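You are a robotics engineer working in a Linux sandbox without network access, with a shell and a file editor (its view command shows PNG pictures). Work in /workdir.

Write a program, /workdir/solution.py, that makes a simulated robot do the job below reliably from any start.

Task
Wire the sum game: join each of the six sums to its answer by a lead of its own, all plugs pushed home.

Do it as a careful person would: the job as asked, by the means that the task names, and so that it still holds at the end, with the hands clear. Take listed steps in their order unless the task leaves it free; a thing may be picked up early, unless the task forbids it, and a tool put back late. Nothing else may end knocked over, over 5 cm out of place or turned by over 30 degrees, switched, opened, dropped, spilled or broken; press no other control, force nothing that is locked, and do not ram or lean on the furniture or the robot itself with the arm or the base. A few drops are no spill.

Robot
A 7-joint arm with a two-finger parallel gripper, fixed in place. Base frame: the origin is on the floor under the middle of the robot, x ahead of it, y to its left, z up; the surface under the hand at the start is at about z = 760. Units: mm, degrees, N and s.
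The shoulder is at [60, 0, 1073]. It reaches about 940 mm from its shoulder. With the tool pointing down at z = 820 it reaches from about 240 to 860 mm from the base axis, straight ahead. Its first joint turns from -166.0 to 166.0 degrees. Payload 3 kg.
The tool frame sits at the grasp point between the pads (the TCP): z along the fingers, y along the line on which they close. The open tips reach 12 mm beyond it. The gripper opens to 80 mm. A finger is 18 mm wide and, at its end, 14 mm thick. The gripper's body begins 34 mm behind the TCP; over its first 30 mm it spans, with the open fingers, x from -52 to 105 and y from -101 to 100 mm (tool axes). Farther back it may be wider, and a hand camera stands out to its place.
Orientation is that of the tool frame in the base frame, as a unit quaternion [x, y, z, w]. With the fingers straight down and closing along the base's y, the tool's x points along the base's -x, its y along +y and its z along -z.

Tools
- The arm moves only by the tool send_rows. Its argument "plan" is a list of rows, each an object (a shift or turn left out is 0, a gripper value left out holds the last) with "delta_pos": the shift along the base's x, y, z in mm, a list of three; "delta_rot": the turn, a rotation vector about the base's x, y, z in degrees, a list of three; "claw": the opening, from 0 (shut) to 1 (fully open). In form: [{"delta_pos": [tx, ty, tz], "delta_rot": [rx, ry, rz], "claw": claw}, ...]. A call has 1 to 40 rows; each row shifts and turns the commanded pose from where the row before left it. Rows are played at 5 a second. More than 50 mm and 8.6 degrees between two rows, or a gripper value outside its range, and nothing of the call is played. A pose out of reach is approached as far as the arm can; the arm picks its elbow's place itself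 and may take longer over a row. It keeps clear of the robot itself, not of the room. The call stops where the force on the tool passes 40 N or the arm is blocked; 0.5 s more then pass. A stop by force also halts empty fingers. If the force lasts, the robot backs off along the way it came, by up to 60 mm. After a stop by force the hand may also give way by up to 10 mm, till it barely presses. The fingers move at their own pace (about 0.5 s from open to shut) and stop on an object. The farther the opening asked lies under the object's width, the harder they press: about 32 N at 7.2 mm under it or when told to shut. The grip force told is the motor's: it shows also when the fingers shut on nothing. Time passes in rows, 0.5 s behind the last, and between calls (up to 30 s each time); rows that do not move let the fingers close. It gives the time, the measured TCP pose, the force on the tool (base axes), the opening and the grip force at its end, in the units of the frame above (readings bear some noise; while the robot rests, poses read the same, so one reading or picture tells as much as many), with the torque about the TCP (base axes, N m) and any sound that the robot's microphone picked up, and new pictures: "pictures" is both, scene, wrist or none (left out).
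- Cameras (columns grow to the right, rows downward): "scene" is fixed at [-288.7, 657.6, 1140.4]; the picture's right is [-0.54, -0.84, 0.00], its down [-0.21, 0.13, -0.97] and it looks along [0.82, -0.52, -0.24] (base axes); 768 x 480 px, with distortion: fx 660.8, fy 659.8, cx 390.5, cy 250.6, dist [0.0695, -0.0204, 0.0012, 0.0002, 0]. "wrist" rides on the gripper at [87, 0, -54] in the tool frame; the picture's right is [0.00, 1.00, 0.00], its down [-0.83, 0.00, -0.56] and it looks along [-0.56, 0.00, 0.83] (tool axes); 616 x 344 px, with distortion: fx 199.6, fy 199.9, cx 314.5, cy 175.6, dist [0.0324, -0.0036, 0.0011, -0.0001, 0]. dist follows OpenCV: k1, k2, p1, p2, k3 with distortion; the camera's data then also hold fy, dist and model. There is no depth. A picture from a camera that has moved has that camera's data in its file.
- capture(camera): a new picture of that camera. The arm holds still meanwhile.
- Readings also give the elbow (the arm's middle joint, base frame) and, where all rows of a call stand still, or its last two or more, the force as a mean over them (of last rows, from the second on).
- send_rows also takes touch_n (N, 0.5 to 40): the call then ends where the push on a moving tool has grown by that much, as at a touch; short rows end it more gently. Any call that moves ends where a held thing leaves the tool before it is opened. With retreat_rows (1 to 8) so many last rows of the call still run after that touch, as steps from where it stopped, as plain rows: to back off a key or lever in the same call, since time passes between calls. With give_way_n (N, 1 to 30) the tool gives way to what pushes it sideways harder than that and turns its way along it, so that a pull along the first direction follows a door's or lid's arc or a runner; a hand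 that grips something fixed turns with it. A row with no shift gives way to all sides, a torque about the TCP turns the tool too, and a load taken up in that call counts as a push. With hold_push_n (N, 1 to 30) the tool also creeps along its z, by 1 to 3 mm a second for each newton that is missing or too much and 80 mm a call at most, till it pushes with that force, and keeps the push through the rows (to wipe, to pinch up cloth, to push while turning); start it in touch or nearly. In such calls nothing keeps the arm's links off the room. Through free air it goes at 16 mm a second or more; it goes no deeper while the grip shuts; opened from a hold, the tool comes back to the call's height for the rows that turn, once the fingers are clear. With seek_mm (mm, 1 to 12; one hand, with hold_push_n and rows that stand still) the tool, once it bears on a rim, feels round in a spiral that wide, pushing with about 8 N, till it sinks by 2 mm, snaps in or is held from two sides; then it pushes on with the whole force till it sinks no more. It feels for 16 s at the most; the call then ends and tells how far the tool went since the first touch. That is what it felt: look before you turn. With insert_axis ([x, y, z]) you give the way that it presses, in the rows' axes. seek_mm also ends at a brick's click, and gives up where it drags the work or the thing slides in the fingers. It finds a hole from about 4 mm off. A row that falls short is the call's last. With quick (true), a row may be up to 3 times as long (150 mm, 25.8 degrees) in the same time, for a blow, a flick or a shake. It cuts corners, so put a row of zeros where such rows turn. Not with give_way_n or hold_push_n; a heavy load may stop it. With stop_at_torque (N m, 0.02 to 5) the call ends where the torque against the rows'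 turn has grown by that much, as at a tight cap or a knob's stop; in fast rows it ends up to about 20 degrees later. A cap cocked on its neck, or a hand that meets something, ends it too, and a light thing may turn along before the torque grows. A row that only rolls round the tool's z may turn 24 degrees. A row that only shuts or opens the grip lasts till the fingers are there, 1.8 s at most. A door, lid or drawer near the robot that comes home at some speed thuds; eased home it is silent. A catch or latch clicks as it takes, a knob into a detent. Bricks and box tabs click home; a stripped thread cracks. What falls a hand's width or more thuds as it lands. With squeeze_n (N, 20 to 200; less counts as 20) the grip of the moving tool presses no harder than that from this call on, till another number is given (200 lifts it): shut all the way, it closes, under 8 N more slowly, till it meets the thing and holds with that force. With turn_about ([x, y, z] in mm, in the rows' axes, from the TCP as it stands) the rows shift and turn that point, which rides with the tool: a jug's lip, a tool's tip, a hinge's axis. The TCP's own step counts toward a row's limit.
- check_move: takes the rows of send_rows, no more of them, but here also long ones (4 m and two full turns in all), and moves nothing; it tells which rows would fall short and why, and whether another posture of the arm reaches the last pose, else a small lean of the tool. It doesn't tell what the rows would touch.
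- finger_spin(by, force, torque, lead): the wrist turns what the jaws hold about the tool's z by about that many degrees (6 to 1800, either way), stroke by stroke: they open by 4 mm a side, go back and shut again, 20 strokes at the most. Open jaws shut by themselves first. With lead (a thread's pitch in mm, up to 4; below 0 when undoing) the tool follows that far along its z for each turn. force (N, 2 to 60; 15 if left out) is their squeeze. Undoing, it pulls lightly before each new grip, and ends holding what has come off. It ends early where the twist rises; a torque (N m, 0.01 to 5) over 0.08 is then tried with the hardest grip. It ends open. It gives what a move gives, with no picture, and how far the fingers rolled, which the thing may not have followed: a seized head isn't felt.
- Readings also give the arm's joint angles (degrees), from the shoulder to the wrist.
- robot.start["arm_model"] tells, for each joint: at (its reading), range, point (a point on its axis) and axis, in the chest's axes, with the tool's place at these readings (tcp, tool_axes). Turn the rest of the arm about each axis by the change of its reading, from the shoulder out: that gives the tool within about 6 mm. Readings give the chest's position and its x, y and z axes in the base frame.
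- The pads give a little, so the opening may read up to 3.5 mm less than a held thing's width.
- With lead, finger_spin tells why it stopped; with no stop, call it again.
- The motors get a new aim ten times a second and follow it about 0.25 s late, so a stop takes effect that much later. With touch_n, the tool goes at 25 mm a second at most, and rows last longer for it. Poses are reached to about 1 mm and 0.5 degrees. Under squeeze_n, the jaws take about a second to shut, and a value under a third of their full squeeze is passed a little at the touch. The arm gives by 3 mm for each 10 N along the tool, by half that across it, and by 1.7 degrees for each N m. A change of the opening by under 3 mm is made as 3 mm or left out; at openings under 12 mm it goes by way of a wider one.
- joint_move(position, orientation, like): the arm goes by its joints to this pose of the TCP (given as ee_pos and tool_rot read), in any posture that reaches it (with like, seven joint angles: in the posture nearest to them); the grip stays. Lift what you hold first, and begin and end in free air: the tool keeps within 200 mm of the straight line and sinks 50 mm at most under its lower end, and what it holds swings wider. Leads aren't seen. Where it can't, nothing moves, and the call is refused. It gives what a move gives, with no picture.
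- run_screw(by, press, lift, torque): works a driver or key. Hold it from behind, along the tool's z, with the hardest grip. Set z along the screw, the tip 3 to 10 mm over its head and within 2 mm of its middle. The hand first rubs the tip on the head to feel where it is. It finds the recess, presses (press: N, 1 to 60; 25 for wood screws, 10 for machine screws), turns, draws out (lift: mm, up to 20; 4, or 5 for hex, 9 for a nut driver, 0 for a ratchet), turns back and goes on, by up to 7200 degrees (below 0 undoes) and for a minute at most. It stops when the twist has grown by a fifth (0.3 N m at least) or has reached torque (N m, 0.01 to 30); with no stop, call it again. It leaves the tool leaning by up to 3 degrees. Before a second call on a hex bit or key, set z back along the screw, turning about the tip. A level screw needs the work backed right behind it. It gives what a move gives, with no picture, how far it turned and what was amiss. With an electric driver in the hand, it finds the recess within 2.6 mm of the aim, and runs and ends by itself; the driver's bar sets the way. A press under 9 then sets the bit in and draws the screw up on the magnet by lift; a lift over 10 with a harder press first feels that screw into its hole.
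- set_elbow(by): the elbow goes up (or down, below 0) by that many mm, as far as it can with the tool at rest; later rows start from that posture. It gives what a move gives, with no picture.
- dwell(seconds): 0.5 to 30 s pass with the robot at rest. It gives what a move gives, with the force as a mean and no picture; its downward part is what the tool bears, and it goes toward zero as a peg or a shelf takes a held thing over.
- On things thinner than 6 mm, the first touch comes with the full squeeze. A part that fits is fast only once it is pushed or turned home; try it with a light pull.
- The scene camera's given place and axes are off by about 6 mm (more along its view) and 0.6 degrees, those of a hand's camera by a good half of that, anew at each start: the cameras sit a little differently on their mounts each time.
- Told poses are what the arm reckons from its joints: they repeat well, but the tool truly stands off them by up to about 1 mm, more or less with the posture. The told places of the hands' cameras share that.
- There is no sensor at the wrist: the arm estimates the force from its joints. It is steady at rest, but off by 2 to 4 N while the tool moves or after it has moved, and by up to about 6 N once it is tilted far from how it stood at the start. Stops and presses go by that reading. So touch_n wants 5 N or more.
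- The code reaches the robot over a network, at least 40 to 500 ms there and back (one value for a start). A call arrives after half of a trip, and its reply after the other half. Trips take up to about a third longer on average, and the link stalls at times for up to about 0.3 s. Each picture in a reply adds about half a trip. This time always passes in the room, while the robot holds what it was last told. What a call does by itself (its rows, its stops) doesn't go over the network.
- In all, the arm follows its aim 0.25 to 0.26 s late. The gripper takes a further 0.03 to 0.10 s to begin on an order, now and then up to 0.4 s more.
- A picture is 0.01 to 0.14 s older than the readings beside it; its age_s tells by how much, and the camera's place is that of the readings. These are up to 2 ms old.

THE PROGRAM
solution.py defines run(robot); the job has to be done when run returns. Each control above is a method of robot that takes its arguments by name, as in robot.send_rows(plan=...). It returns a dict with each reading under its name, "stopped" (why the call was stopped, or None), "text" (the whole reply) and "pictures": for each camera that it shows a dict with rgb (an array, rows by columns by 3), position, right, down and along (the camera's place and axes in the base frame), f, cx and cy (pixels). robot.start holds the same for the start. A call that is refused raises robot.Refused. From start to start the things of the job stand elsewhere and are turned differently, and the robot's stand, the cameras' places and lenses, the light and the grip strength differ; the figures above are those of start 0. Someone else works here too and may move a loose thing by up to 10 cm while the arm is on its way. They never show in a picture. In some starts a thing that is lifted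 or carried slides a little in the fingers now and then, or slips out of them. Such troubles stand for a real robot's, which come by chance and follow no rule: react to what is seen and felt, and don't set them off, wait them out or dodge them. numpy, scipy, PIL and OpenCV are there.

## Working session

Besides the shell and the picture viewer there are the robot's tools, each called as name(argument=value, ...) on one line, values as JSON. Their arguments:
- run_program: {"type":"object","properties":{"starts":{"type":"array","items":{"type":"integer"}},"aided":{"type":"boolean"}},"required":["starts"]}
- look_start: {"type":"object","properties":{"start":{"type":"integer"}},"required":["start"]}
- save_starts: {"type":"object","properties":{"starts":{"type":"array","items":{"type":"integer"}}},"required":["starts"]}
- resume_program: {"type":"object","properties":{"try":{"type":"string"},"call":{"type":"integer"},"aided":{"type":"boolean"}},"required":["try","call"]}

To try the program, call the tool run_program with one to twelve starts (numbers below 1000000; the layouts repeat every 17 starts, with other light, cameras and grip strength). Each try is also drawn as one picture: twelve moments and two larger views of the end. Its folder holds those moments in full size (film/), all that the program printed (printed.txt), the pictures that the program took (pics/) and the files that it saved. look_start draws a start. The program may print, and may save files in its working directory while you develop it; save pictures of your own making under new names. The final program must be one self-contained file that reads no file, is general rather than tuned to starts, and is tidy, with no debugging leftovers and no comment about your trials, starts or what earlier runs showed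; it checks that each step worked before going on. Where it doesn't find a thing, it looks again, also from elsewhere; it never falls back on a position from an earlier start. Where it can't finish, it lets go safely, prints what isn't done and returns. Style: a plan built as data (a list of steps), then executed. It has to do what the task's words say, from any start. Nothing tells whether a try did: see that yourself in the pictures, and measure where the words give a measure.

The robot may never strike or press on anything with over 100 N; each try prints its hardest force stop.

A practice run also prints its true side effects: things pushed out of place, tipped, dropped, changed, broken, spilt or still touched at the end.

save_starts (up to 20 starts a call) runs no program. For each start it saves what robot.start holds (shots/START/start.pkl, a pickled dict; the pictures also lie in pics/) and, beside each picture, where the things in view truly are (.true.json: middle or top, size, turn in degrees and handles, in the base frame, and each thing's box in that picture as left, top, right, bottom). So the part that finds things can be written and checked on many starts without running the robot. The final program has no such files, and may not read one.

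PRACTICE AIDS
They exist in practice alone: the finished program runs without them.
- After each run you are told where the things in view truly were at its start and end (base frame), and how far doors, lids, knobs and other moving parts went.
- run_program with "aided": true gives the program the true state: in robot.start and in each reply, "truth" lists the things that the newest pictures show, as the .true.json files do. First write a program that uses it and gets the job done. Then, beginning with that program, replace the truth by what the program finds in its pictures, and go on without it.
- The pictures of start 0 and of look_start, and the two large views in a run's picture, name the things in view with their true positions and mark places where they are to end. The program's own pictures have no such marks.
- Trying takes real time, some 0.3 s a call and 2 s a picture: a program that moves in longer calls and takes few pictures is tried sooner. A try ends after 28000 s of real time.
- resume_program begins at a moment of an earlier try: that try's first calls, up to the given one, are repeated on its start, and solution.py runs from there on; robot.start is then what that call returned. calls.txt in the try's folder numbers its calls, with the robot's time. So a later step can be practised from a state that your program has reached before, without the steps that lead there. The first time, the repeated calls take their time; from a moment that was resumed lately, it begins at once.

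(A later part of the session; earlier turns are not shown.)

```bash
cd /workdir && cat src/e_bench.py src/f_work.py
```

```text
# ---------------------------------------------------------------- choosing grips and places

PICK_OPENING = 24.0
REAR_GRIP = 17.5
STANDING = Plug(np.array([-3.5, 0.0, 31.0]), np.array([0.0, 0.0, 1.0]))
PIVOT = np.array([-3.5, 0.0, 8.0])


def block(*ranges):
    """A grid of points that fills a block."""
    sides = [np.linspace(low, high, int(np.ceil((high - low) / 8.0)) + 1) for low, high in ranges]
    return np.stack(np.meshgrid(*sides), -1).reshape(-1, 3)


HAND = np.vstack([
    block((-PAD_HALF, PAD_HALF), (PICK_OPENING / 2, PICK_OPENING / 2 + 14), (-12, FINGERTIP)),
    block((-PAD_HALF, PAD_HALF), (-PICK_OPENING / 2 - 14, -PICK_OPENING / 2), (-12, FINGERTIP)),
    block((-17, 17), (-101, 101), (-36, -36)),
    block((-32, 32), (-101, 101), (-64, -64)),
    block((-52, -20), (-32, 32), (-53, -45)),
    block((70, 105), (-22, 22), (-44, -36)),
])


def pad_exit(tilt):
    """Where the axis of a lying plug leaves the pads, in the tool frame, with the fingertips on the mat."""
    return np.array([BODY_RADIUS / np.sin(np.radians(tilt)) - PAD_HALF, 0.0, FINGERTIP])


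@dataclass
class Grip:
    """A way to take a lying plug. One with a steep tilt takes its rear, so that it can be stood up."""
    tilt: float
    turn: float

    @property
    def by_rear(self):
        return self.tilt > 30.0

    def pose(self, plug):
        heading, tilt = plug.heading + self.turn, np.radians(self.tilt)
        axes = tool_axes(heading, self.tilt)
        if self.by_rear:
            return Pose(plug.at(REAR_GRIP) - axes @ pad_exit(self.tilt), heading, self.tilt)
        depth = FINGERTIP + (PAD_HALF * np.sin(tilt) - BODY_RADIUS) / np.cos(tilt)
        return Pose(plug.at(BODY / 2) - depth * axes[:, 2], heading, self.tilt)


GRIPS = sorted((Grip(tilt, turn) for tilt in (45, 40, 35) for turn in (0, -8, 8, -16, 16, -24, 24)),
               key=lambda grip: 0.5 * abs(grip.turn) - grip.tilt)
GRIPS += [Grip(tilt, flip + turn) for turn in (0, -12, 12, -24, 24) for tilt in (15, 0) for flip in (0, 180)]


@dataclass
class Lead:
    """A lead: its colour, where a loose plug of it was last, and the sockets that it is in."""
    tint: np.ndarray
    place: np.ndarray
    sockets: list = field(default_factory=list)


@dataclass
class Bench:
    """What is known of the work place."""
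    box: Frame
    top: np.ndarray
    mat: Frame
    white: np.ndarray
    leads: list = field(default_factory=list)
    lying: list = field(default_factory=list)

    @property
    def filled(self):
        return [socket for lead in self.leads for socket in lead.sockets]

    def socket(self, index):
        return self.box.world(SOCKETS[index])

    def side_of(self, point):
        return 1 if self.box.local(point)[1] > 0 else -1

    def on_box(self, points, margin=0.0):
        return np.all(abs(self.box.local(points)) < BOX_HALF + margin, -1)

    def ground(self, points, taken):
        """The height that the hand has to keep above. Other things stand close behind and beside the mat."""
        x, y = self.mat.local(points).T
        beyond = np.maximum(x - MAT_HALF[0], abs(y) - MAT_HALF[1])
        height = self.mat.origin[2] + np.select([beyond > 140, beyond > 70, beyond > 36], [190, 70, 47], -2.0)
        height[self.on_box(points, 4.0)] = self.box.origin[2] + (3.0 if not self.on_box(taken.front) else -2.0)
        for index in self.filled:
            near = np.linalg.norm((points - self.socket(index))[:, :2], axis=1) < BODY_RADIUS + 7
            height[near] = self.box.origin[2] + BODY + RELIEF + 3
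        for plug in self.lying:
            if plug.distance(taken.at(BODY / 2)) > BODY_RADIUS:
                near = plug.distance(points) < BODY_RADIUS + 3
                height[near] = np.maximum(height[near], plug.front[2] + BODY_RADIUS + 1)
        return height

    def allows(self, grip, plug):
        pose = grip.pose(plug)
        if not pose.feasible:
            return False
        points = pose.position + HAND @ pose.axes.T
        return bool(np.all(points[:, 2] > self.ground(points, plug)))

    def best_grip(self, plug):
        return next((grip for grip in GRIPS if self.allows(grip, plug)), None)

    def free_spot(self, side, socket, grip=None):
        """Where a plug can be taken with ease, within the cord's reach of a socket, its cord towards the box."""
        def merit(plug):
            astray = [Plug(plug.front + level(way) * 20, level(plug.heading + turn))
                      for way, turn in ((0, 25), (90, -25), (180, 25), (270, -25), (90, 25), (270, 25))]
            ease = np.mean([any(self.allows(grip, other) for grip in GRIPS[:7]) for other in astray])
            room = min([np.min(other.distance(plug.at(np.array([0.0, BODY])))) for other in self.lying] + [70.0])
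            span = np.linalg.norm((plug.front - self.socket(socket))[:2])
            return ease + room / 70 - max(span - CORD + 45, 0) / 20 - self.mat.local(plug.front)[0] / 200

        spots = [Plug(self.mat.world((x, side * y), BODY_RADIUS), level(self.mat.heading + side * heading))
                 for x in (-80, -40, 0) for y in (300, 270, 330, 240) for heading in (135, 155, 115)]
        return max(spots, key=lambda plug: merit(plug) - 10 * (grip is not None and not self.allows(grip, plug)))

    def wall(self, side):
        """A free place on an end wall of the box, at the height of its top, and the heading towards it."""
        def room(x):
            way = self.box.world([(x, side * (BOX_HALF[1] + out)) for out in (0, 15)])
            return min([np.min(plug.distance(way)) for plug in self.lying] + [20.0])

        return self.box.world((max((-40, -25, -55, -10, 5, 20), key=room), side * BOX_HALF[1])), self.box.heading - side * 90

    def approach(self, socket, heading):
        """A heading for the camera at a socket, near to a given one, with a free line of sight."""
        def hindrance(turn):
            sight = self.socket(socket) + np.outer((15, 30, 45, 60), level(heading + turn))
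            gaps = [np.linalg.norm(sight - self.socket(other), axis=1).min() for other in self.filled if other != socket]
            reachable = Pose(self.socket(socket) + UP * 50, heading + turn).feasible
            return abs(turn) / 15 - min(gaps + [20.0]) - 100 * reachable

        return heading + min((0, -25, 25, -50, 50, -75, 75), key=hindrance)

    def beside(self, socket, heading):
        """A place on the top next to a socket, to its left or right as the camera looks, away from other plugs."""
        places = [self.socket(socket) + level(heading + turn) * 13 for turn in (90, -90)]
        return max(places, key=lambda place: min([np.linalg.norm(place - self.socket(other)) for other in self.filled]
                                                 + [40.0 + abs(self.box.local(place)[0]) / 10]))


# ---------------------------------------------------------------- the steps

TRAVEL = 110.0
GENTLE, FIRM, PRESS = 20, 200, 32.0
LOOSE_OPENING = 15.0
BOX_VIEWS = (((0, 110), 85, 150, 0), ((0, 85), 30, 165, 28), ((0, 0), 0, 160, 30), ((0, 0), 0, 260, 10),
             ((0, -85), -30, 165, 28), ((0, -110), -75, 150, 0))


class Worker:
    """The steps of the job. Each one checks its result and raises Trouble if it is not as it should be."""

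    def __init__(self, robot):
        self.arm = Arm(robot)
        self.bench = None
        self.grip = None
        self.held = None

    # ---- looking

    def travel(self, goal, height=TRAVEL, **options):
        top = self.bench.box.origin[2] if self.bench else TABLE_Z + 45
        self.arm.travel(goal, top + height, **options)

    def look_at(self, target, heading, distance, tilt=25.0):
        self.travel(viewpoint(target, heading, distance, tilt), opening=None if self.held else FULL_OPENING)
        return self.arm.look()

    def look_out(self):
        """A first frame of the box, from high up, and the view that shows it."""
        top = TABLE_Z + 45
        guess = spot_box(View(self.arm.robot.start["pictures"]["wrist"], self.arm.reading, self.arm.mount), top) \
            if self.bench is None else self.bench.box
        bearing = heading_of(guess.origin if guess else self.arm.position)
        for turn in (0, -30, 30, -60, 60):
            self.travel(Pose(level(bearing + turn) * 570 + UP * (top + 235), bearing + turn + 180, 20))
            view = self.arm.look()
            box = spot_box(view, top)
            discs = find_discs(view, box) if box else {}
            if len(discs) >= 8:
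                return fit_frame(SOCKETS[list(discs)], np.array(list(discs.values()))), view
        raise Trouble("the box is not to be seen")

    def survey(self):
        """Finds the box, the mat and the leads, and returns the sums with their sockets."""
        self.bench = None
        box, overview = self.look_out()
        views = [self.look_at(box.world(xy), box.heading + 180 + turn, distance, tilt)
                 for xy, turn, distance, tilt in BOX_VIEWS]
        for _ in range(2):
            self.arm.mount, box, error = calibrate(views, box)
        if error > 0.8:
            raise Trouble("the views of the box do not agree")
        top = map_top(views, box)
        pairs = read_pairs(top, box)
        overview.remount(self.arm.mount)
        ends = [self.look_at(box.world((-30, side * 265), -BOX_HEIGHT), box.heading + 180 + side * 15, 280)
                for side in (-1, 1)]
        self.bench = Bench(box, top, *find_mat([overview, views[3]] + ends, box))
        for view, side in zip(ends, (-1, 1)):
            self.note_plugs(view, side)
            for plug in self.bench.lying:
                tint = tint_of_plug(view, self.bench.white, plug)
                if (self.bench.side_of(plug.front) == side and plug.score > 0.72
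                        and all(np.linalg.norm(tint - lead.tint) > 0.3 for lead in self.bench.leads)):
                    self.bench.leads.append(Lead(tint, plug.front))
        if len(self.bench.leads) != len(pairs):
            raise Trouble(f"{len(self.bench.leads)} leads are seen for {len(pairs)} sums")
        return pairs

    def note_plugs(self, view, side):
        """Notes the plugs that lie on one half of the mat."""
        bench = self.bench
        sheet = Sheet(bench.mat.lifted(BODY_RADIUS), MAT_HALF / (1, 2) - 3, 1.5, (0, side * MAT_HALF[1] / 2))
        rough = spot_plugs(view, likeness(view, bench.white) * (1 - box_outline(view, bench.box)), sheet, 0.75)
        fits = [fit_lying(view, likeness(view, bench.white, tint_of_plug(view, bench.white, plug)), plug)
                for plug in rough]
        bench.lying = [plug for plug in bench.lying if bench.side_of(plug.front) != side]
        bench.lying += [plug for plug in fits if plug.score > 0.65 and not bench.on_box(plug.at(BODY / 2), 12)]

    def follow_box(self, view):
        """Brings the box's frame up to date from a view, and from others if need be; returns how far it moved."""
        bench = self.bench
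        box = track_box(view, bench.box, bench.top)
        for turn in (0, -40, 40):
            if box is None:
                view = self.look_at(bench.box.origin, bench.box.heading + 180 + turn, 230, 15)
                guesses = (bench.box, spot_box(view, bench.box.origin[2]))
                box = next(filter(None, (track_box(view, guess, bench.top) for guess in guesses if guess)), None)
        if box is None:
            raise Trouble("the box is not to be seen")
        moved = np.linalg.norm(box.world(SOCKETS) - bench.box.world(SOCKETS), axis=1).max()
        bench.box = box
        return moved

    def loose_plugs(self, view, lead, centre, reach):
        """The lead's plugs that lie within reach of a point, on the mat or on the box."""
        bench, plugs = self.bench, []
        alike = likeness(view, bench.white, lead.tint)
        pixels = np.stack(np.indices(alike.shape)[::-1], -1).astype(float)
        for socket in lead.sockets:
            alike = alike * (1 - silhouette(view, Plug(bench.socket(socket), -UP), pixels))
        on_box = box_outline(view, bench.box)
        for frame, shown in ((bench.mat, 1 - on_box), (bench.box, on_box)):
            sheet = Sheet(frame.lifted(BODY_RADIUS), (reach, reach), 1.5, frame.local(centre))
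            fits = [fit_lying(view, alike, plug) for plug in spot_plugs(view, alike * shown, sheet)]
            plugs += [plug for plug in fits if plug.score > 0.62
                      and bench.on_box(plug.at(BODY / 2)) == (frame is bench.box)]
        return sorted(plugs, key=lambda plug: -plug.score)[:2 - len(lead.sockets)]

    def find(self, lead):
        """The lead's loose plug that is easiest to take, and the grip for it."""
        bench = self.bench
        side = bench.side_of(lead.place)
        places = [(lead.place, 15 * side), (bench.mat.world((0, side * 250)), -45 * side), (bench.box.origin, 0),
                  (bench.mat.world((0, -side * 250)), -15 * side), (bench.mat.world((-100, 0)), 40)]
        for place, turn in places:
            view = self.look_at(place, bench.mat.heading + 180 + turn, 260)
            bench.box = track_box(view, bench.box, bench.top) or bench.box
            self.note_plugs(view, bench.side_of(place))
            choices = [(plug, bench.best_grip(plug)) for plug in self.loose_plugs(view, lead, place, 200)]
            choices = [(plug, grip) for plug, grip in choices if grip]
            if choices:
                return min(choices, key=lambda choice: GRIPS.index(choice[1]) + 0.01 * bench.mat.local(choice[0].front)[0])
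        raise Trouble("no plug of the lead is seen where it can be taken")

    def see_held(self, view, lead):
        plug = fit_held(view, likeness(view, self.bench.white, lead.tint), self.held)
        if self.arm.opening < 9.0 or plug.score < 0.5:
            raise Trouble("the plug is no longer held by its body")
        return plug

    # ---- handling

    def take(self, lead, socket):
        """Takes a loose plug of the lead by its rear; one that lies badly for that is first moved."""
        for _ in range(3):
            self.pick(lead)
            if self.grip.by_rear:
                return
            self.put_down(lead, socket)
        raise Trouble("the plug does not come to lie well")

    def pick(self, lead):
        arm, bench = self.arm, self.bench
        plug, grip = self.find(lead)
        for _ in range(3):
            lead.place = plug.front
            self.travel(grip.pose(plug).shifted(UP * 60), opening=PICK_OPENING)
            near = self.loose_plugs(arm.look(), lead, plug.front, 70)
            if not near:
                raise Trouble("the plug is not where it was seen")
            before, plug = plug, min(near, key=lambda other: np.linalg.norm(other.front - plug.front))
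            if np.linalg.norm(plug.front - before.front) < 15 and plug.axis @ before.axis > 0.9 and bench.allows(grip, plug):
                break
            grip = bench.best_grip(plug)
            if grip is None:
                raise Trouble("there is no room to take the plug")
        else:
            raise Trouble("the plug does not lie still")
        pose = grip.pose(plug)
        arm.go(pose.shifted(UP * 40), pose.shifted(UP * 8), step=15.0)
        arm.go(pose.shifted(UP * 6))
        for _ in range(2):
            if arm.position[2] > pose.position[2] + 2.0:
                arm.lower(arm.position[2] - pose.position[2] + 3.0, 7.0)
        if arm.position[2] > pose.position[2] + 4.5:
            raise Trouble("something is in the way of the hand")
        arm.grip(0.0, squeeze_n=GENTLE)
        if not 9.5 < arm.opening < 12.5:
            arm.grip(PICK_OPENING)
            raise Trouble("the fingers did not close on the plug alone")
        aligned = Plug(plug.front, level(pose.heading + 180 * (abs(grip.turn) > 90)))
        self.grip, self.held = grip, aligned.in_tool(arm.position, arm.axes)
        self.held.front[1] = 0.0
        bench.lying = [other for other in bench.lying if other.distance(plug.at(BODY / 2)) > BODY_RADIUS]
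        arm.lift(50.0)

    def put_down(self, lead, socket):
        """Lays the held plug where it is easy to take again."""
        arm, bench = self.arm, self.bench
        grip = Grip(self.grip.tilt, 180 * (abs(self.grip.turn) > 90))
        anchor = (lead.sockets + [socket])[0]
        spot = bench.free_spot(bench.side_of(bench.socket(anchor) if lead.sockets else arm.position), anchor, grip)
        self.travel(grip.pose(spot).shifted(UP * 30))
        arm.lower(30.0, 7.0, step=3.0)
        arm.grip(PICK_OPENING)
        self.held, lead.place = None, spot.front
        arm.lift(50.0)

    def stand_up(self, lead, socket):
        """Strokes the pin along an end wall of the box, so that the plug swings in line with the fingers."""
        arm, bench = self.arm, self.bench
        side = bench.side_of(arm.position)
        for _ in range(3):
            wall, heading = bench.wall(side)
            self.travel(Pose(wall + UP * TRAVEL - level(heading) * 10, heading, 20.0))
            view = arm.look()
            seen = self.see_held(view, lead)
            if self.follow_box(view) < 15.0:
                break
        wall, heading = bench.wall(side)
        ahead, pivot = level(heading), pad_exit(self.grip.tilt)
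        length = np.linalg.norm(seen.at(-PIN) - pivot) - 1.5

        def pose(done, back=0.0):
            slope = np.radians(self.grip.tilt + (90 - self.grip.tilt) * done)
            out = 2 + length * np.cos(slope) + back - 2 * done
            height = -20 + 14 * done + length * np.sin(slope) - 1.3 * back / np.tan(slope)
            return Pose(wall - ahead * out + UP * height - tool_axes(heading, 0) @ pivot, heading)

        self.travel(pose(0, 4).shifted(UP * 45 - ahead * 5))
        arm.go(pose(0, 4), step=8.0)
        arm.move(*[pose(done) for done in np.linspace(0, 1, 13)], step=2.0, squeeze_n=GENTLE)
        arm.go(arm.aim.shifted(-ahead * 6), step=3.0, squeeze_n=FIRM)
        self.held = Plug(STANDING.front + (0, 0, length - 30), STANDING.axis)
        arm.lift(40.0)
        lead.place = wall - ahead * 40
        self.see_held(arm.look(), lead)

    def lay_out(self, lead, socket):
        """Lifts the lead till its other plug hangs free, and lays that one down on the way to the socket."""
        if lead.sockets:
            return
        arm, bench = self.arm, self.bench
        heading = arm.aim.heading
        foot = bench.mat.world((-89, bench.side_of(arm.position) * 340))
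        start, end = foot + level(heading) * 35, bench.socket(socket) - UP * BOX_HEIGHT
        arm.go(arm.aim.shifted(UP * 40), Pose(start + UP * 350, heading), step=20.0)
        arm.robot.dwell(seconds=1.0)
        arc = ((0, 310), (45, 270), (100, 220), (150, 170), (180, 146))
        arm.go(*[Pose(start + unit(end - start) * way + UP * height, heading) for way, height in arc], step=15.0)
        lead.place = foot + unit(end - foot) * 40

    def over(self, point, heading):
        """The pose that brings the tip of the held plug to a point."""
        return Pose(point - tool_axes(heading, 0) @ self.held.at(-PIN), heading)

    @property
    def tip(self):
        return self.held.from_tool(self.arm.position, self.arm.axes).at(-PIN)

    def insert(self, lead, socket):
        """Feels the pin into a socket and pushes it in as far as it goes with ease."""
        arm, bench = self.arm, self.bench
        heading = bench.approach(socket, arm.aim.heading)
        for _ in range(3):
            self.travel(self.over(bench.beside(socket, heading) + UP * 18, heading))
            view = arm.look()
            seen = self.see_held(view, lead)
            if self.follow_box(view) < 8.0 and np.linalg.norm(arm.position - view.tcp) < 1.0:
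                break
        self.held, misses = seen, []
        for _ in range(4):
            hole = Frame(self.gauge(socket, heading), heading)
            if self.probe(hole, misses) and self.seat(lead, hole):
                break
        else:
            raise Trouble("the pin does not find the hole")
        arm.grip(LOOSE_OPENING)
        self.held = None
        lead.sockets.append(socket)

    def gauge(self, socket, heading):
        """Sets the pin on the top beside a socket to learn how the plug sits in the hand; returns the hole's place."""
        arm, bench = self.arm, self.bench
        hole = bench.socket(socket)
        spot = self.over(bench.beside(socket, heading), heading)
        arm.go(spot.shifted(UP * 7), step=6.0)
        arm.sink(3.0)
        if not arm.touch(14):
            raise Trouble("the pin did not meet the box")
        view = arm.look()
        front = self.held.from_tool(view.tcp, view.tool).front
        ray = front - view.position
        front = fit_rim(view, front + ray * (hole[2] + PIN - front[2]) / ray[2])
        front = (front - view.tcp) @ view.tool
        self.held = Plug(front, unit((front - PIVOT) * (1, 0, 1)))
        arm.lift(arm.lag + 2.0)
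        if abs(self.held.axis[0]) > np.sin(np.radians(11.0)):
            raise Trouble("the plug does not stand straight in the fingers")
        disc = fit_disc(view, hole)
        return disc if disc is not None and np.linalg.norm(disc - hole) < 1.5 else hole

    def probe(self, hole, misses):
        """Dips the pin at the likeliest places round the origin of `hole`; True once it sinks in."""
        arm = self.arm
        for _ in range(4):
            arm.settle(self.over(hole.world(next_probe(misses), 2.0), hole.heading))
            arm.sink(4.5)
            if self.tip[2] < hole.origin[2] - 1.1:
                return True
            misses.append(hole.local(self.tip))
            arm.lift(4.5)
        return False

    def seat(self, lead, hole):
        """Rights a plug whose tip is in the hole and works it in; True if it is in, else it is lifted out."""
        arm, tip = self.arm, self.tip
        length = np.linalg.norm((self.held.front - PIVOT)[::2])
        self.held = Plug(PIVOT + (0.0, self.held.front[1], length), STANDING.axis)
        upright = self.over(tip, hole.heading)
        arm.move(upright.shifted(-UP), step=1.5)
        for sway in (2.0, 4.0, 0.0):
            depth = hole.origin[2] - tip[2] + upright.position[2] - arm.push(12.0, upright.position[2] - 10.0)
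            if depth > 6.5 or not sway:
                break
            loop = [level(hole.heading) * np.cos(turn) + level(hole.heading + 90) * np.sin(turn) * 0.4
                    for turn in np.arange(12) * np.pi / 4]
            arm.move(*[arm.aim.shifted(sway * way - UP * 3.0) for way in loop + [np.zeros(3)]])
            arm.sink(-arm.lag)
        if depth > 6.0:
            plug = fit_standing(view := arm.look(), likeness(view, self.bench.white, lead.tint), hole.origin)
            if plug.score > 0.45 and abs(plug.front[2] - hole.origin[2] - PIN + depth + 1.5) < 6.0:
                return True
        arm.lift(depth + 3.0)
        return False

    def press(self, lead, socket):
        """Closes the fingers round the strain relief of the plug just seated, and presses it home on its shoulder."""
        arm, bench = self.arm, self.bench
        home = bench.socket(socket)[2] + BODY + FINGERTIP
        above = arm.aim.shifted(UP * (home + 9.0 - arm.aim.position[2]))
        for slant in (0.2, 0.3, 0.1):
            arm.go(above, step=4.0)
            arm.grip(8.0, squeeze_n=GENTLE)
            gap = arm.push(PRESS, home - 4.0, slant) - home
            arm.grip(LOOSE_OPENING)
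            if gap < 1.8:
                break
        arm.go(above.shifted(UP * 40), step=12.0)
        view = arm.look()
        plug = fit_standing(view, likeness(view, bench.white, lead.tint), bench.socket(socket))
        if abs(gap) > 1.8:
            raise Trouble("the plug is not home")


def next_probe(misses):
    """Where the hole most likely is, given the places where the pin has missed it."""
    grid = np.stack(np.mgrid[-6:6.1:0.2, -6:6.1:0.2], -1)
    chance = (1 + np.sum((grid / (1.4, 0.9)) ** 2, -1)) ** -2.5
    for miss in misses:
        chance *= 1 - 0.95 * np.exp(-(np.linalg.norm(grid - miss, axis=-1) / 1.0) ** 4)
    chance = ndimage.gaussian_filter(chance, 2.5)
    return grid[np.unravel_index(chance.argmax(), chance.shape)]
```

```bash
cd /workdir && cat src/d_plugs.py src/g_run.py dev/hooks.py dev/sum.py dev/seg.sh dev/crop.py dev/off.py dev/mk_state.py dev/build.sh
```

```text
# ---------------------------------------------------------------- seeing the mat and the plugs

def tint_of(rgb, white):
    """Colour without brightness: the logarithms of red and of blue over green, 0 for the mat's white."""
    red, green, blue = np.moveaxis(np.log(np.asarray(rgb, np.float32) / white * white.mean() + 4), -1, 0)
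    return np.stack([red - green, blue - green], -1).astype(np.float32)


def find_mat(views, box):
    """The frame of the mat under the box, and its colour."""
    floor = box.lifted(-BOX_HEIGHT)
    sheet = Sheet(floor, (300, 600), 3.0)
    shown = [view.sample(view.clear() * (1 - box_outline(view, box)), sheet.points) > 0.99 for view in views]
    colours = [view.sample(view.rgb, sheet.points) for view in views]
    beside = (abs(sheet.xy[..., 0]) < 60) & (abs(abs(sheet.xy[..., 1]) - 260) < 80)
    white = np.median(np.vstack([rgb[valid & beside] for rgb, valid in zip(colours, shown)]), 0)
    votes = [valid * np.where(np.linalg.norm(tint_of(rgb, white), axis=-1) < 0.15, 1.0, -1.0)
             for rgb, valid in zip(colours, shown)]
    vote = np.clip(np.sum(votes, 0), -1, 1).astype(np.float32)
    pattern, best, found = Sheet(Frame(np.zeros(3), 0.0), (300, 500), 3.0), -np.inf, None
    for turn in range(-30, 31, 2):
        beyond = np.max(abs(Frame(np.zeros(3), turn).local(pattern.points)) - MAT_HALF, -1)
        rim = np.where(abs(beyond) < 20, -np.sign(beyond), 0).astype(np.float32)
        score = cv2.filter2D(vote, -1, rim, borderType=cv2.BORDER_CONSTANT)
        if score.max() > best:
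            best = score.max()
            found = Frame(sheet.points[np.unravel_index(score.argmax(), score.shape)], box.heading + turn)
    return found, white


def box_outline(view, box):
    """1 where the picture shows the box."""
    corners = np.array([(1, 1), (1, -1), (-1, -1), (-1, 1), (1, 1)]) * (BOX_HALF + 2)
    edge = np.vstack([np.linspace(a, b, 20) for a, b in zip(corners, corners[1:])])
    mask = np.zeros(view.rgb.shape[:2], np.float32)
    for height in (0.0, -BOX_HEIGHT / 2, -BOX_HEIGHT):
        cv2.fillPoly(mask, [view.project(box.world(edge, height)).astype(np.int32)], 1.0)
    return mask


def likeness(view, white, tint=None):
    """From 0 to 1, how much each pixel looks like a lead of this tint, or like any lead on the mat."""
    rgb = cv2.GaussianBlur(view.rgb.astype(np.float32), (0, 0), 0.6)
    seen, light = tint_of(rgb, white), (rgb / white).max(-1)
    strength = np.linalg.norm(seen, axis=-1)
    paper = cv2.morphologyEx(cv2.GaussianBlur(light, (0, 0), 2), cv2.MORPH_CLOSE, np.ones((35, 35), np.uint8))
    dark = np.clip((0.75 - light / (paper + 0.01)) / 0.4, 0, 1)
    if tint is None:
        return np.maximum(dark, np.clip(strength / 0.4 - 0.3, 0, 1))
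    if np.linalg.norm(tint) < 0.3:
        return dark * np.clip((0.45 - strength) / 0.2, 0, 1)
    along = seen @ tint / (tint @ tint)
    across = abs(seen @ np.array([-tint[1], tint[0]])) / (tint @ tint)
    return (np.clip(along / 0.6 - 0.2, 0, 1) * np.clip((0.35 * along + 0.05 - across) / 0.12, 0, 1)).astype(np.float32)


@dataclass
class Plug:
    """A plug: the middle of its body's front face, and the way its pin points."""
    front: np.ndarray
    axis: np.ndarray
    score: float = 0.0

    @property
    def heading(self):
        return heading_of(self.axis)

    def at(self, back):
        return self.front - np.multiply.outer(back, self.axis)

    def distance(self, points):
        """How far points are from the plug's axis, seen from above."""
        back = np.clip((self.front - points) @ self.axis, -PIN, BODY + RELIEF)
        return np.linalg.norm((points - self.at(back))[..., :2], axis=-1)

    def in_tool(self, position, axes):
        return Plug((self.front - position) @ axes, self.axis @ axes, self.score)

    def from_tool(self, position, axes):
        return Plug(position + axes @ self.front, axes @ self.axis, self.score)


def spot_plugs(view, alike, sheet, least=0.65):
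    """The plugs that lie in a sheet's plane, roughly placed, best first."""
    seen = view.sample(alike * view.clear(), sheet.points)
    pattern, scores = Sheet(Frame(np.zeros(3), 0.0), (42, 42), sheet.step), []
    headings = np.arange(0, 360, 10)
    for heading in headings:
        ahead, aside = np.moveaxis(Frame(np.zeros(3), heading).local(pattern.points), -1, 0)
        back, aside = BODY / 2 - ahead, abs(aside)
        radius = np.interp(back, (BODY, BODY + 0.1, BODY + RELIEF, BODY + RELIEF + 5), (6.0, 4.2, 2.5, 2.0))
        parts = ((1.0, (back > 0) & (back < BODY) & (aside < 5.5)),
                 (0.25, (back > BODY) & (back < BODY + RELIEF + 14) & (aside < radius)),
                 (-0.7, (back > 0) & (back < BODY + RELIEF + 8) & (aside > radius + 2) & (aside < radius + 8)),
                 (-0.55, (back < -3) & (back > -22) & (aside < 6)))
        shape = sum(weight * part / part.sum() for weight, part in parts)
        scores.append(cv2.filter2D(seen, -1, shape.astype(np.float32)))
    best, plugs = np.max(scores, 0), []
    while best.max() > least:
        cell = np.unravel_index(best.argmax(), best.shape)
        axis = level(sheet.frame.heading + headings[np.argmax([score[cell] for score in scores])])
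        plugs.append(Plug(sheet.points[cell] + axis * BODY / 2, axis, float(best[cell])))
        offset = sheet.points - sheet.points[cell]
        best[np.linalg.norm(offset - np.clip(offset @ axis, -22, 15)[..., None] * axis, axis=-1) < 11] = 0
    return plugs


def silhouette(view, plug, pixels):
    """From 0 to 1, how much of each pixel the plug's body and relief cover."""
    first = unit(np.cross(plug.axis, view.position - plug.front))
    angles = np.linspace(0, 2 * np.pi, 24, endpoint=False)[:, None]
    ring = np.cos(angles) * first + np.sin(angles) * np.cross(plug.axis, first)
    distance = np.inf
    for part in (((0, BODY_RADIUS), (BODY, BODY_RADIUS)), ((BODY, 4.2), (BODY + RELIEF, 2.5))):
        points = view.project(np.vstack([plug.at(back) + radius * ring for back, radius in part]))
        sides = ConvexHull(points).equations
        distance = np.minimum(distance, np.max(pixels @ sides[:, :2].T + sides[:, 2], -1))
    return 0.5 - 0.5 * np.tanh(distance / 1.2)


def fit_plug(view, alike, model, spreads, longest=BODY + RELIEF):
    """The plug `model(x)` whose outline fits best; x starts at 0 and stays within about `spreads`."""
    spreads, x = np.asarray(spreads, float), np.zeros(len(spreads))
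    clear = view.clear()
    for margin in (7, 4):
        plug = model(x)
        mask = np.zeros(alike.shape, np.uint8)
        ends = view.project(plug.at(np.array([0.0, longest - BODY_RADIUS]))).round().astype(int)
        radius = BODY_RADIUS * view.picture["f"] / ((plug.front - view.position) @ view.axes[:, 2])
        cv2.line(mask, tuple(map(int, ends[0])), tuple(map(int, ends[1])), 1, int(np.clip(2 * (radius + margin), 1, 99)))
        rows, columns = np.nonzero(mask * clear)
        if len(rows) < 60:
            return plug
        pixels, seen = np.column_stack([columns, rows]).astype(float), alike[rows, columns]
        x = least_squares(lambda x: np.append(silhouette(view, model(x), pixels) - seen, x / spreads), x,
                          loss="soft_l1", f_scale=0.4, max_nfev=25).x
    plug = model(x)
    cover = silhouette(view, plug, pixels)
    plug.score = float(np.minimum(cover, seen).sum() / (np.maximum(cover, seen).sum() + 1e-6))
    return plug


def fit_lying(view, alike, rough):
    return fit_plug(view, alike, lambda x: Plug(rough.front + np.append(x[:2], 0.0), level(rough.heading + x[2])),
                    (5, 5, 10))


def fit_standing(view, alike, socket):
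    """The plug that stands in a socket."""
    fits = [fit_plug(view, alike, lambda x: Plug(socket + x + UP * height, -UP), (0.3, 0.3, 8.0))
            for height in (0.0, 8.0)]
    return max(fits, key=lambda plug: plug.score)


def fit_held(view, alike, held):
    """The plug between the pads, taken to have slid along its axis since it was `held` there (tool frame)."""
    def model(x, slide):
        return Plug(held.at(x[1] + slide) + (0.0, x[0], 0.0), held.axis).from_tool(view.tcp, view.tool)

    fits = [fit_plug(view, alike, lambda x: model(x, slide), (2.0, 4.0), longest=BODY - 6) for slide in (-5, 0, 5)]
    return max(fits, key=lambda plug: plug.score).in_tool(view.tcp, view.tool)


def fit_rim(view, front):
    """The middle of an upright plug's front at a known height, from the edge of its rim towards the camera."""
    spokes = np.array([level(heading_of(view.position - front) + angle) for angle in range(-80, 81, 8)])
    steps = np.linspace(-3.5, 3.5, 29)
    for _ in range(5):
        points = front + BODY_RADIUS * spokes
        rim = view.project(points)
        tangents = view.project(points + 0.1 * np.cross(UP, spokes)) - rim
        normals = tangents[:, ::-1] * (1, -1) / np.linalg.norm(tangents, axis=1, keepdims=True)
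        normals *= np.sign(np.sum(normals * (view.project(points + spokes) - rim), 1, keepdims=True))
        pixels = (rim[:, None] + normals[:, None] * steps[:, None]).astype(np.float32)
        colours = cv2.remap(view.rgb.astype(np.float32), pixels[..., 0], pixels[..., 1], cv2.INTER_CUBIC)
        outside = colours[:, -5:].mean(1, keepdims=True)
        contrast = colours[:, :5].mean(1, keepdims=True) - outside
        inside = np.sum((colours - outside) * contrast, -1) / (np.sum(contrast ** 2, -1) + 1)
        offsets = (np.clip(inside, -0.1, 1.1).mean(1) - 0.5) * np.ptp(steps)
        weights = np.clip(np.linalg.norm(contrast[:, 0], axis=1) / 40, 0, 1)
        slopes = np.stack([np.sum((view.project(points + way) - rim) * normals, 1) for way in np.eye(3)[:2]], 1)
        fit = least_squares(lambda x: weights * (slopes @ x - offsets), (0, 0), loss="soft_l1", f_scale=0.3)
        front = front + np.append(fit.x, 0.0)
    return front


def tint_of_plug(view, white, plug):
    across = np.cross(UP, plug.axis) * np.linspace(-3, 3, 5)[:, None, None]
    rgb = view.sample(view.rgb, plug.at(np.linspace(4, BODY - 4, 9)) + across)
    return np.median(tint_of(rgb, white).reshape(-1, 2), 0)


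# ---------------------------------------------------------------- the plan

@dataclass
class Step:
    """Putting one plug of a lead into one socket, by a series of the worker's actions."""
    name: str
    lead: Lead
    socket: int
    actions: tuple


def make_plan(bench, pairs):
    """Outer sockets go first, and pairs close together last, for their cords fall along the rows.

    Each lead starts at the socket nearest to its end of the box, and front leads go first.
    """
    def nearest_first(lead, sockets):
        return sorted(sockets, key=lambda socket: -bench.side_of(lead.place) * SOCKETS[socket][1])

    def lateness(pair):
        first, second = SOCKETS[list(pair[1:])]
        return np.linalg.norm(first - second) < 100.0, -max(abs(first[1]), abs(second[1]))

    def cost(leads):
        return sum((BOX_HALF[1] - bench.side_of(lead.place) * SOCKETS[nearest_first(lead, sockets)[0]][1]) ** 2
                   - 0.01 * turn * bench.mat.local(lead.place)[0]
                   for turn, (lead, (_, *sockets)) in enumerate(zip(leads, pairs)))

    pairs, plan = sorted(pairs, key=lateness), []
    for lead, (text, *sockets) in zip(min(itertools.permutations(bench.leads), key=cost), pairs):
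        first, second = nearest_first(lead, sockets)
        plan += [Step(f"the first plug for {text}", lead, first, ("take", "stand_up", "lay_out", "insert", "press")),
                 Step(f"the second plug for {text}", lead, second, ("take", "stand_up", "lay_out", "insert", "press"))]
    return plan


def run(robot):
    worker = Worker(robot)
    pairs = worker.survey()
    for step in make_plan(worker.bench, pairs):
        for attempt in range(3):
            try:
                for action in step.actions:
                    getattr(worker, action)(step.lead, step.socket)
                break
            except Trouble as trouble:
                print(f"{step.name}: {trouble}")
                worker.arm.lift(40.0)
                if worker.held:
                    worker.put_down(step.lead, step.socket)
                if step.socket in step.lead.sockets:
                    break


# ---- practice only
import pickle, traceback, functools
np.set_printoptions(precision=1, suppress=True, linewidth=200)
LOG = open('log.txt', 'w', buffering=1)
def log(*a): print(*a, file=LOG)
_print = print
def print(*a, **k):
    if 'file' not in k: log('!!', *a)
    _print(*a, **k)
class Spy:
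    def __init__(s, robot):
        s.r = robot; s.start = robot.start; s.Refused = robot.Refused; s.n = 0; s.last = robot.start; s.calls = 0; s.truth = None; s.tag = ''
    def send_rows(s, **k):
        L = s.last = s.r.send_rows(**k); s.calls += 1
        o = ' '.join(f'{a[:2]}{b:g}' for a, b in k.items() if a != 'plan')
        log(f"   #{s.calls} t{L['time_s']:.0f} n{len(k['plan'])} dz{sum(r.get('delta_pos', (0, 0, 0))[2] for r in k['plan']):.1f} p{L['ee_pos']} F{L['contact_force']} w{L['grip_width']} q{[round(q) for q in L['joint angles'][4:]]} {o} {(L['stopped'] or '')[:60]} {L.get('sound') or ''}")
        return L
    def dwell(s, **k):
        L = s.last = s.r.dwell(**k); s.calls += 1
        return L
    def capture(s, **k):
        L = s.r.capture(**k); s.calls += 1; s.truth = L.get('truth')
        c = dict(L['pictures'][k['camera']]); c['rgb'] = cv2.imencode('.png', c['rgb'])[1]
        w = WORKER[0]
        pickle.dump(dict(cam=c, reading={a: s.last[a] for a in ('ee_pos', 'tool_rot', 'grip_width')}, truth=s.truth, mount=w.arm.mount, tag=s.tag, state=state(w)), open(f'v{s.n:03d}.pkl', 'wb'))
        near = ''
        if s.truth and w.held:
            R = w.arm.axes
            for t in s.truth:
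                if t['name'].endswith('plug') and np.linalg.norm(np.array(t['centre']) - w.arm.position) < 35:
                    near += f" {t['name']} in tool {(np.array(t['centre']) - w.arm.position) @ R} tilt {t.get('tilt')}"
        log(f'   #{s.calls} pic v{s.n:03d}{near}'); s.n += 1
        return L
WORKER = []
def state(w):
    b = w.bench
    if b is None: return None
    return dict(box=(b.box.origin, b.box.heading), mat=(b.mat.origin, b.mat.heading), white=b.white, leads=[(l.tint, l.place, list(l.sockets)) for l in b.leads],
                lying=[(p.front, p.axis) for p in b.lying], held=w.held and (w.held.front, w.held.axis), grip=w.grip and (w.grip.tilt, w.grip.turn), lead=getattr(w, 'cur', None))
def brief(x):
    b = WORKER[0].bench
    if isinstance(x, Plug):
        if np.linalg.norm(x.front) < 100: return f'Held({x.front} a{np.degrees(np.arctan2(x.axis[0], x.axis[2])):.1f} s{x.score:.2f})'
        return f'Plug({b.box.local(x.front)} z{x.front[2] - b.box.origin[2]:.1f} h{wrap(x.heading - b.box.heading):.0f} s{x.score:.2f})'
    if isinstance(x, (list, tuple)): return '[' + ', '.join(map(brief, x)) + ']'
    if isinstance(x, Frame): return f'Frame({x.origin} {x.heading:.1f})'
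    if isinstance(x, Lead): return f'Lead{[id(l) for l in b.leads].index(id(x))}{x.tint}'
    if isinstance(x, float): return f'{x:.2f}'
    return str(x)
def watch(owner, name, step=False):
    f = getattr(owner, name) if owner else globals()[name]
    @functools.wraps(f)
    def g(*a, **k):
        if step:
            w = a[0]; w.arm.robot.tag = name; log(f'== {name}', brief(a[1:]), f'#{w.arm.robot.calls}')
            if len(a) > 1 and isinstance(a[1], Lead): w.cur = [id(l) for l in w.bench.leads].index(id(a[1]))
        r = f(*a, **k)
        if r is not None: log(f'  > {name}', brief(r))
        return r
    setattr(owner, name, g) if owner else globals().__setitem__(name, g)
for n in ('survey', 'pick', 'put_down', 'stand_up', 'lay_out', 'insert', 'press'): watch(Worker, n, True)
for n in ('find', 'loose_plugs', 'follow_box', 'seat'): watch(Worker, n)
_gauge = Worker.gauge
def gauge(s, *a):
    try: return _gauge(s, *a)
    finally: log('  > gauged', brief(s.held))
Worker.gauge = gauge
_probe = Worker.probe
def probe(s, hole, misses):
    r = _probe(s, hole, misses); log('  > PROBES', len(misses), np.array(misses).tolist() and np.round(misses, 1).tolist(), 'hit', r and hole.local(s.tip)); return r
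Worker.probe = probe
_push = Arm.push
def push(s, force, floor, *a):
    r = _push(s, force, floor, *a); log('  > PUSH', force, round(r - WORKER[0].bench.box.origin[2] - 37, 1)); return r
Arm.push = push
_press = Worker.press
def press(s, lead, socket):
    try: return _press(s, lead, socket)
    finally:
        h = s.bench.socket(socket); pickle.dump(s.bench.top, open('top.pkl', 'wb'))
        for t in s.arm.robot.truth or []:
            if t['name'].endswith('plug') and np.linalg.norm((np.array(t['centre']) - h)[:2]) < 12: log('  > TRUE', t['name'], np.array(t['centre']) - h, t.get('tilt'))
Worker.press = press
for n in ('fit_held', 'fit_standing'): watch(None, n)
watch(Bench, 'free_spot')
_init = Worker.__init__
def init(s, robot): WORKER.append(s); s.bench = None; _init(s, robot)
Worker.__init__ = init
_run = run
def run(robot):
    spy = Spy(robot)
    try: _run(spy)
    except Exception:
        log(traceback.format_exc()); _print(traceback.format_exc()[-600:])
    if WORKER[0].bench: pickle.dump(WORKER[0].bench.top, open('top.pkl', 'wb'))
# sum.py run... : one line for each step
import sys,re
for run in sys.argv[1:]:
    print('---',run); line=''
    for l in open(f'/workdir/runs/{run}/log.txt'):
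        l=l.strip()
        m=re.match(r'== (\w+) .*?(Lead\d)?.*#(\d+)',l)
        if m:
            n=m[1]
            if n=='pick' and 'ins' in line: print(line); line=''
            if n=='pick': line+=f' pick#{m[3]}'
            elif n=='put_down': line+=' DOWN'
            elif n=='insert': line+=f" ins{re.search(r', (\d+)\]',l)[1]}#{m[3]}"
            elif n not in('stand_up','lay_out','press','survey'): line+=f' {n}#{m[3]}'
        elif l.startswith('> find'):
            m=re.search(r'Plug\(\[ *(\S+) +(\S+) *\] z\S+ h(\S+) .*tilt=(\d+), turn=(-?\d+)',l)
            if m: line+=f'({float(m[1]):.0f},{float(m[2]):.0f},{m[3]} g{m[4]}/{m[5]})'
        elif l.startswith('> gauged'): line+=' a'+re.search(r' a(\S+)',l)[1]
        elif l.startswith('> PROBES'): line+=' m'+l.split()[2]+('x' if 'False' in l else '')
        elif l.startswith('> PUSH'): line+=(' s' if float(l.split()[2])<20 else ' P')+l.split()[3]
        elif l.startswith('> seat False'): line+=' UNSEATED'
        elif l.startswith('> TRUE'):
            m=re.search(r'(\S+) *\] ',l); line+=' T'+m[1]
        elif l.startswith('!!'): line+=' !!'+l.split(': ',1)[-1][:60]
        elif 'Error' in l: line+=' '+l
    print(line)
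#!/bin/sh
# seg.sh run from to : log between two call numbers
awk -v a=$2 -v b=$3 '/^   #/{n=substr($1,2)+0} n>=a && n<=b' /workdir/runs/$1/log.txt | sed 's/stopped in row \([0-9]*\): the force on the tool changed.*/TOUCH\1/; s/stopped in row \([0-9]*\): the held.*/LEFT\1/; s/, /,/g; s/  */ /g; s/ q\[[^]]*\]//; s/ t[0-9][0-9]* / /; s/ in tool//' | cut -c1-${4:-100}
# crop.py out run cols scale box(x0,y0,x1,y1) n...
exec(open('/workdir/dev/off.py').read())
out,cols,sc=sys.argv[1],int(sys.argv[2]),float(sys.argv[3]); x0,y0,x1,y1=map(int,sys.argv[4].split(','))
T=[]; run=None
for a in sys.argv[5:]:
    if '_' in a: run=a; continue
    v=load(f'/workdir/runs/{run}/v{int(a):03d}.pkl'); t=cv2.resize(v.rgb[y0:y1,x0:x1],None,fx=sc,fy=sc,interpolation=cv2.INTER_CUBIC if sc>1 else cv2.INTER_AREA)
    cv2.putText(t,f"{run[9:]}:{a} {v.extra.get('tag','')}",(3,14),0,0.45,(255,255,255),1); T.append(t)
while len(T)%cols: T.append(T[0]*0)
save(out,np.vstack([np.hstack(T[i:i+cols]) for i in range(0,len(T),cols)]))
# offline helpers: load src + saved views
import sys, glob, pickle, os
for f in sorted(glob.glob('/workdir/src/*.py')): exec(compile(open(f).read(), f, 'exec'))
np.set_printoptions(precision=2, suppress=True, linewidth=170)
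def load(path, mount=None):
    d = pickle.load(open(path, 'rb')); c = dict(d['cam']); c['rgb'] = cv2.imdecode(d['cam']['rgb'], 1)
    v = View(c, d['reading'], d['mount'] if mount is None else mount); v.truth = d['truth']; v.extra = d
    return v
STARTS = [1,2,3,4,5,6,7,8,9,13,14,16]
def survey(s):
    V = [load(f'/workdir/runs/011_start{s}/v{i:03d}.pkl', np.zeros(6)) for i in range(9)]
    p = f'/workdir/runs/011_start{s}/cal.pkl'
    if not os.path.exists(p):
        box = spot_box(V[0], 805.); D = find_discs(V[0], box); box = fit_frame(SOCKETS[list(D)], np.array(list(D.values())))
        for _ in range(2): m, box, e = calibrate(V[2:8], box)
        pickle.dump((m, box.origin, box.heading), open(p, 'wb'))
    m, o, h = pickle.load(open(p, 'rb'))
    for v in V: v.remount(m)
    return V, Frame(o, h)
def save(name, im): cv2.imwrite(f'/workdir/v/{name}.png', np.clip(im, 0, 255).astype(np.uint8)[..., ::-1] if im.ndim == 3 else np.clip(im, 0, 255).astype(np.uint8))
# mk_state.py run picnumber : writes dev/_state.py that restores the worker as it was at that picture
import sys, pickle, base64, cv2, numpy as np, zlib
run, n = sys.argv[1], int(sys.argv[2])
d = pickle.load(open(f'/workdir/runs/{run}/v{n:03d}.pkl', 'rb'))
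top = pickle.load(open(f'/workdir/runs/{run}/top.pkl', 'rb'))
def plain(x):
    if isinstance(x, np.ndarray): return ('nd', x.tolist())
    if isinstance(x, dict): return {k: plain(v) for k, v in x.items()}
    if isinstance(x, (list, tuple)): return [plain(v) for v in x]
    if isinstance(x, np.generic): return x.item()
    return x
blob = base64.b64encode(zlib.compress(pickle.dumps(dict(state=plain(d['state']), mount=plain(d['mount']), top=cv2.imencode('.png', (top * 255).astype(np.uint8))[1].tobytes())))).decode()
open('/workdir/dev/_state.py', 'w').write(f'''
import base64, zlib
def restore(robot):
    def back(x):
        if isinstance(x, tuple) and x and x[0] == 'nd': return np.array(x[1])
        if isinstance(x, dict): return {{k: back(v) for k, v in x.items()}}
        if isinstance(x, list): return [back(v) for v in x]
        return x
    d = pickle.loads(zlib.decompress(base64.b64decode("{blob}")))
    s = back(d['state']); w = Worker(robot); w.arm.mount = back(d['mount'])
    top = cv2.imdecode(np.frombuffer(d['top'], np.uint8), 0).astype(np.float32) / 255
    w.bench = Bench(Frame(*s['box']), top, Frame(*s['mat']), s['white'], [Lead(*l) for l in s['leads']], [Plug(*p) for p in s['lying']])
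    w.held = s['held'] and Plug(*s['held']); w.grip = s['grip'] and Grip(*s['grip']); w.cur = s['lead']
    for k, v in s.get('more', {{}}).items(): setattr(w, k, v)
    return w
''')
#!/bin/sh
# build.sh [extra dev files]: dev build; "final" gives the plain program
cd /workdir
if [ "$1" = final ]; then cat src/*.py > solution.py; else cat src/*.py dev/hooks.py "$@" > solution.py; fi
python3 -m py_compile solution.py && wc -l solution.py
```

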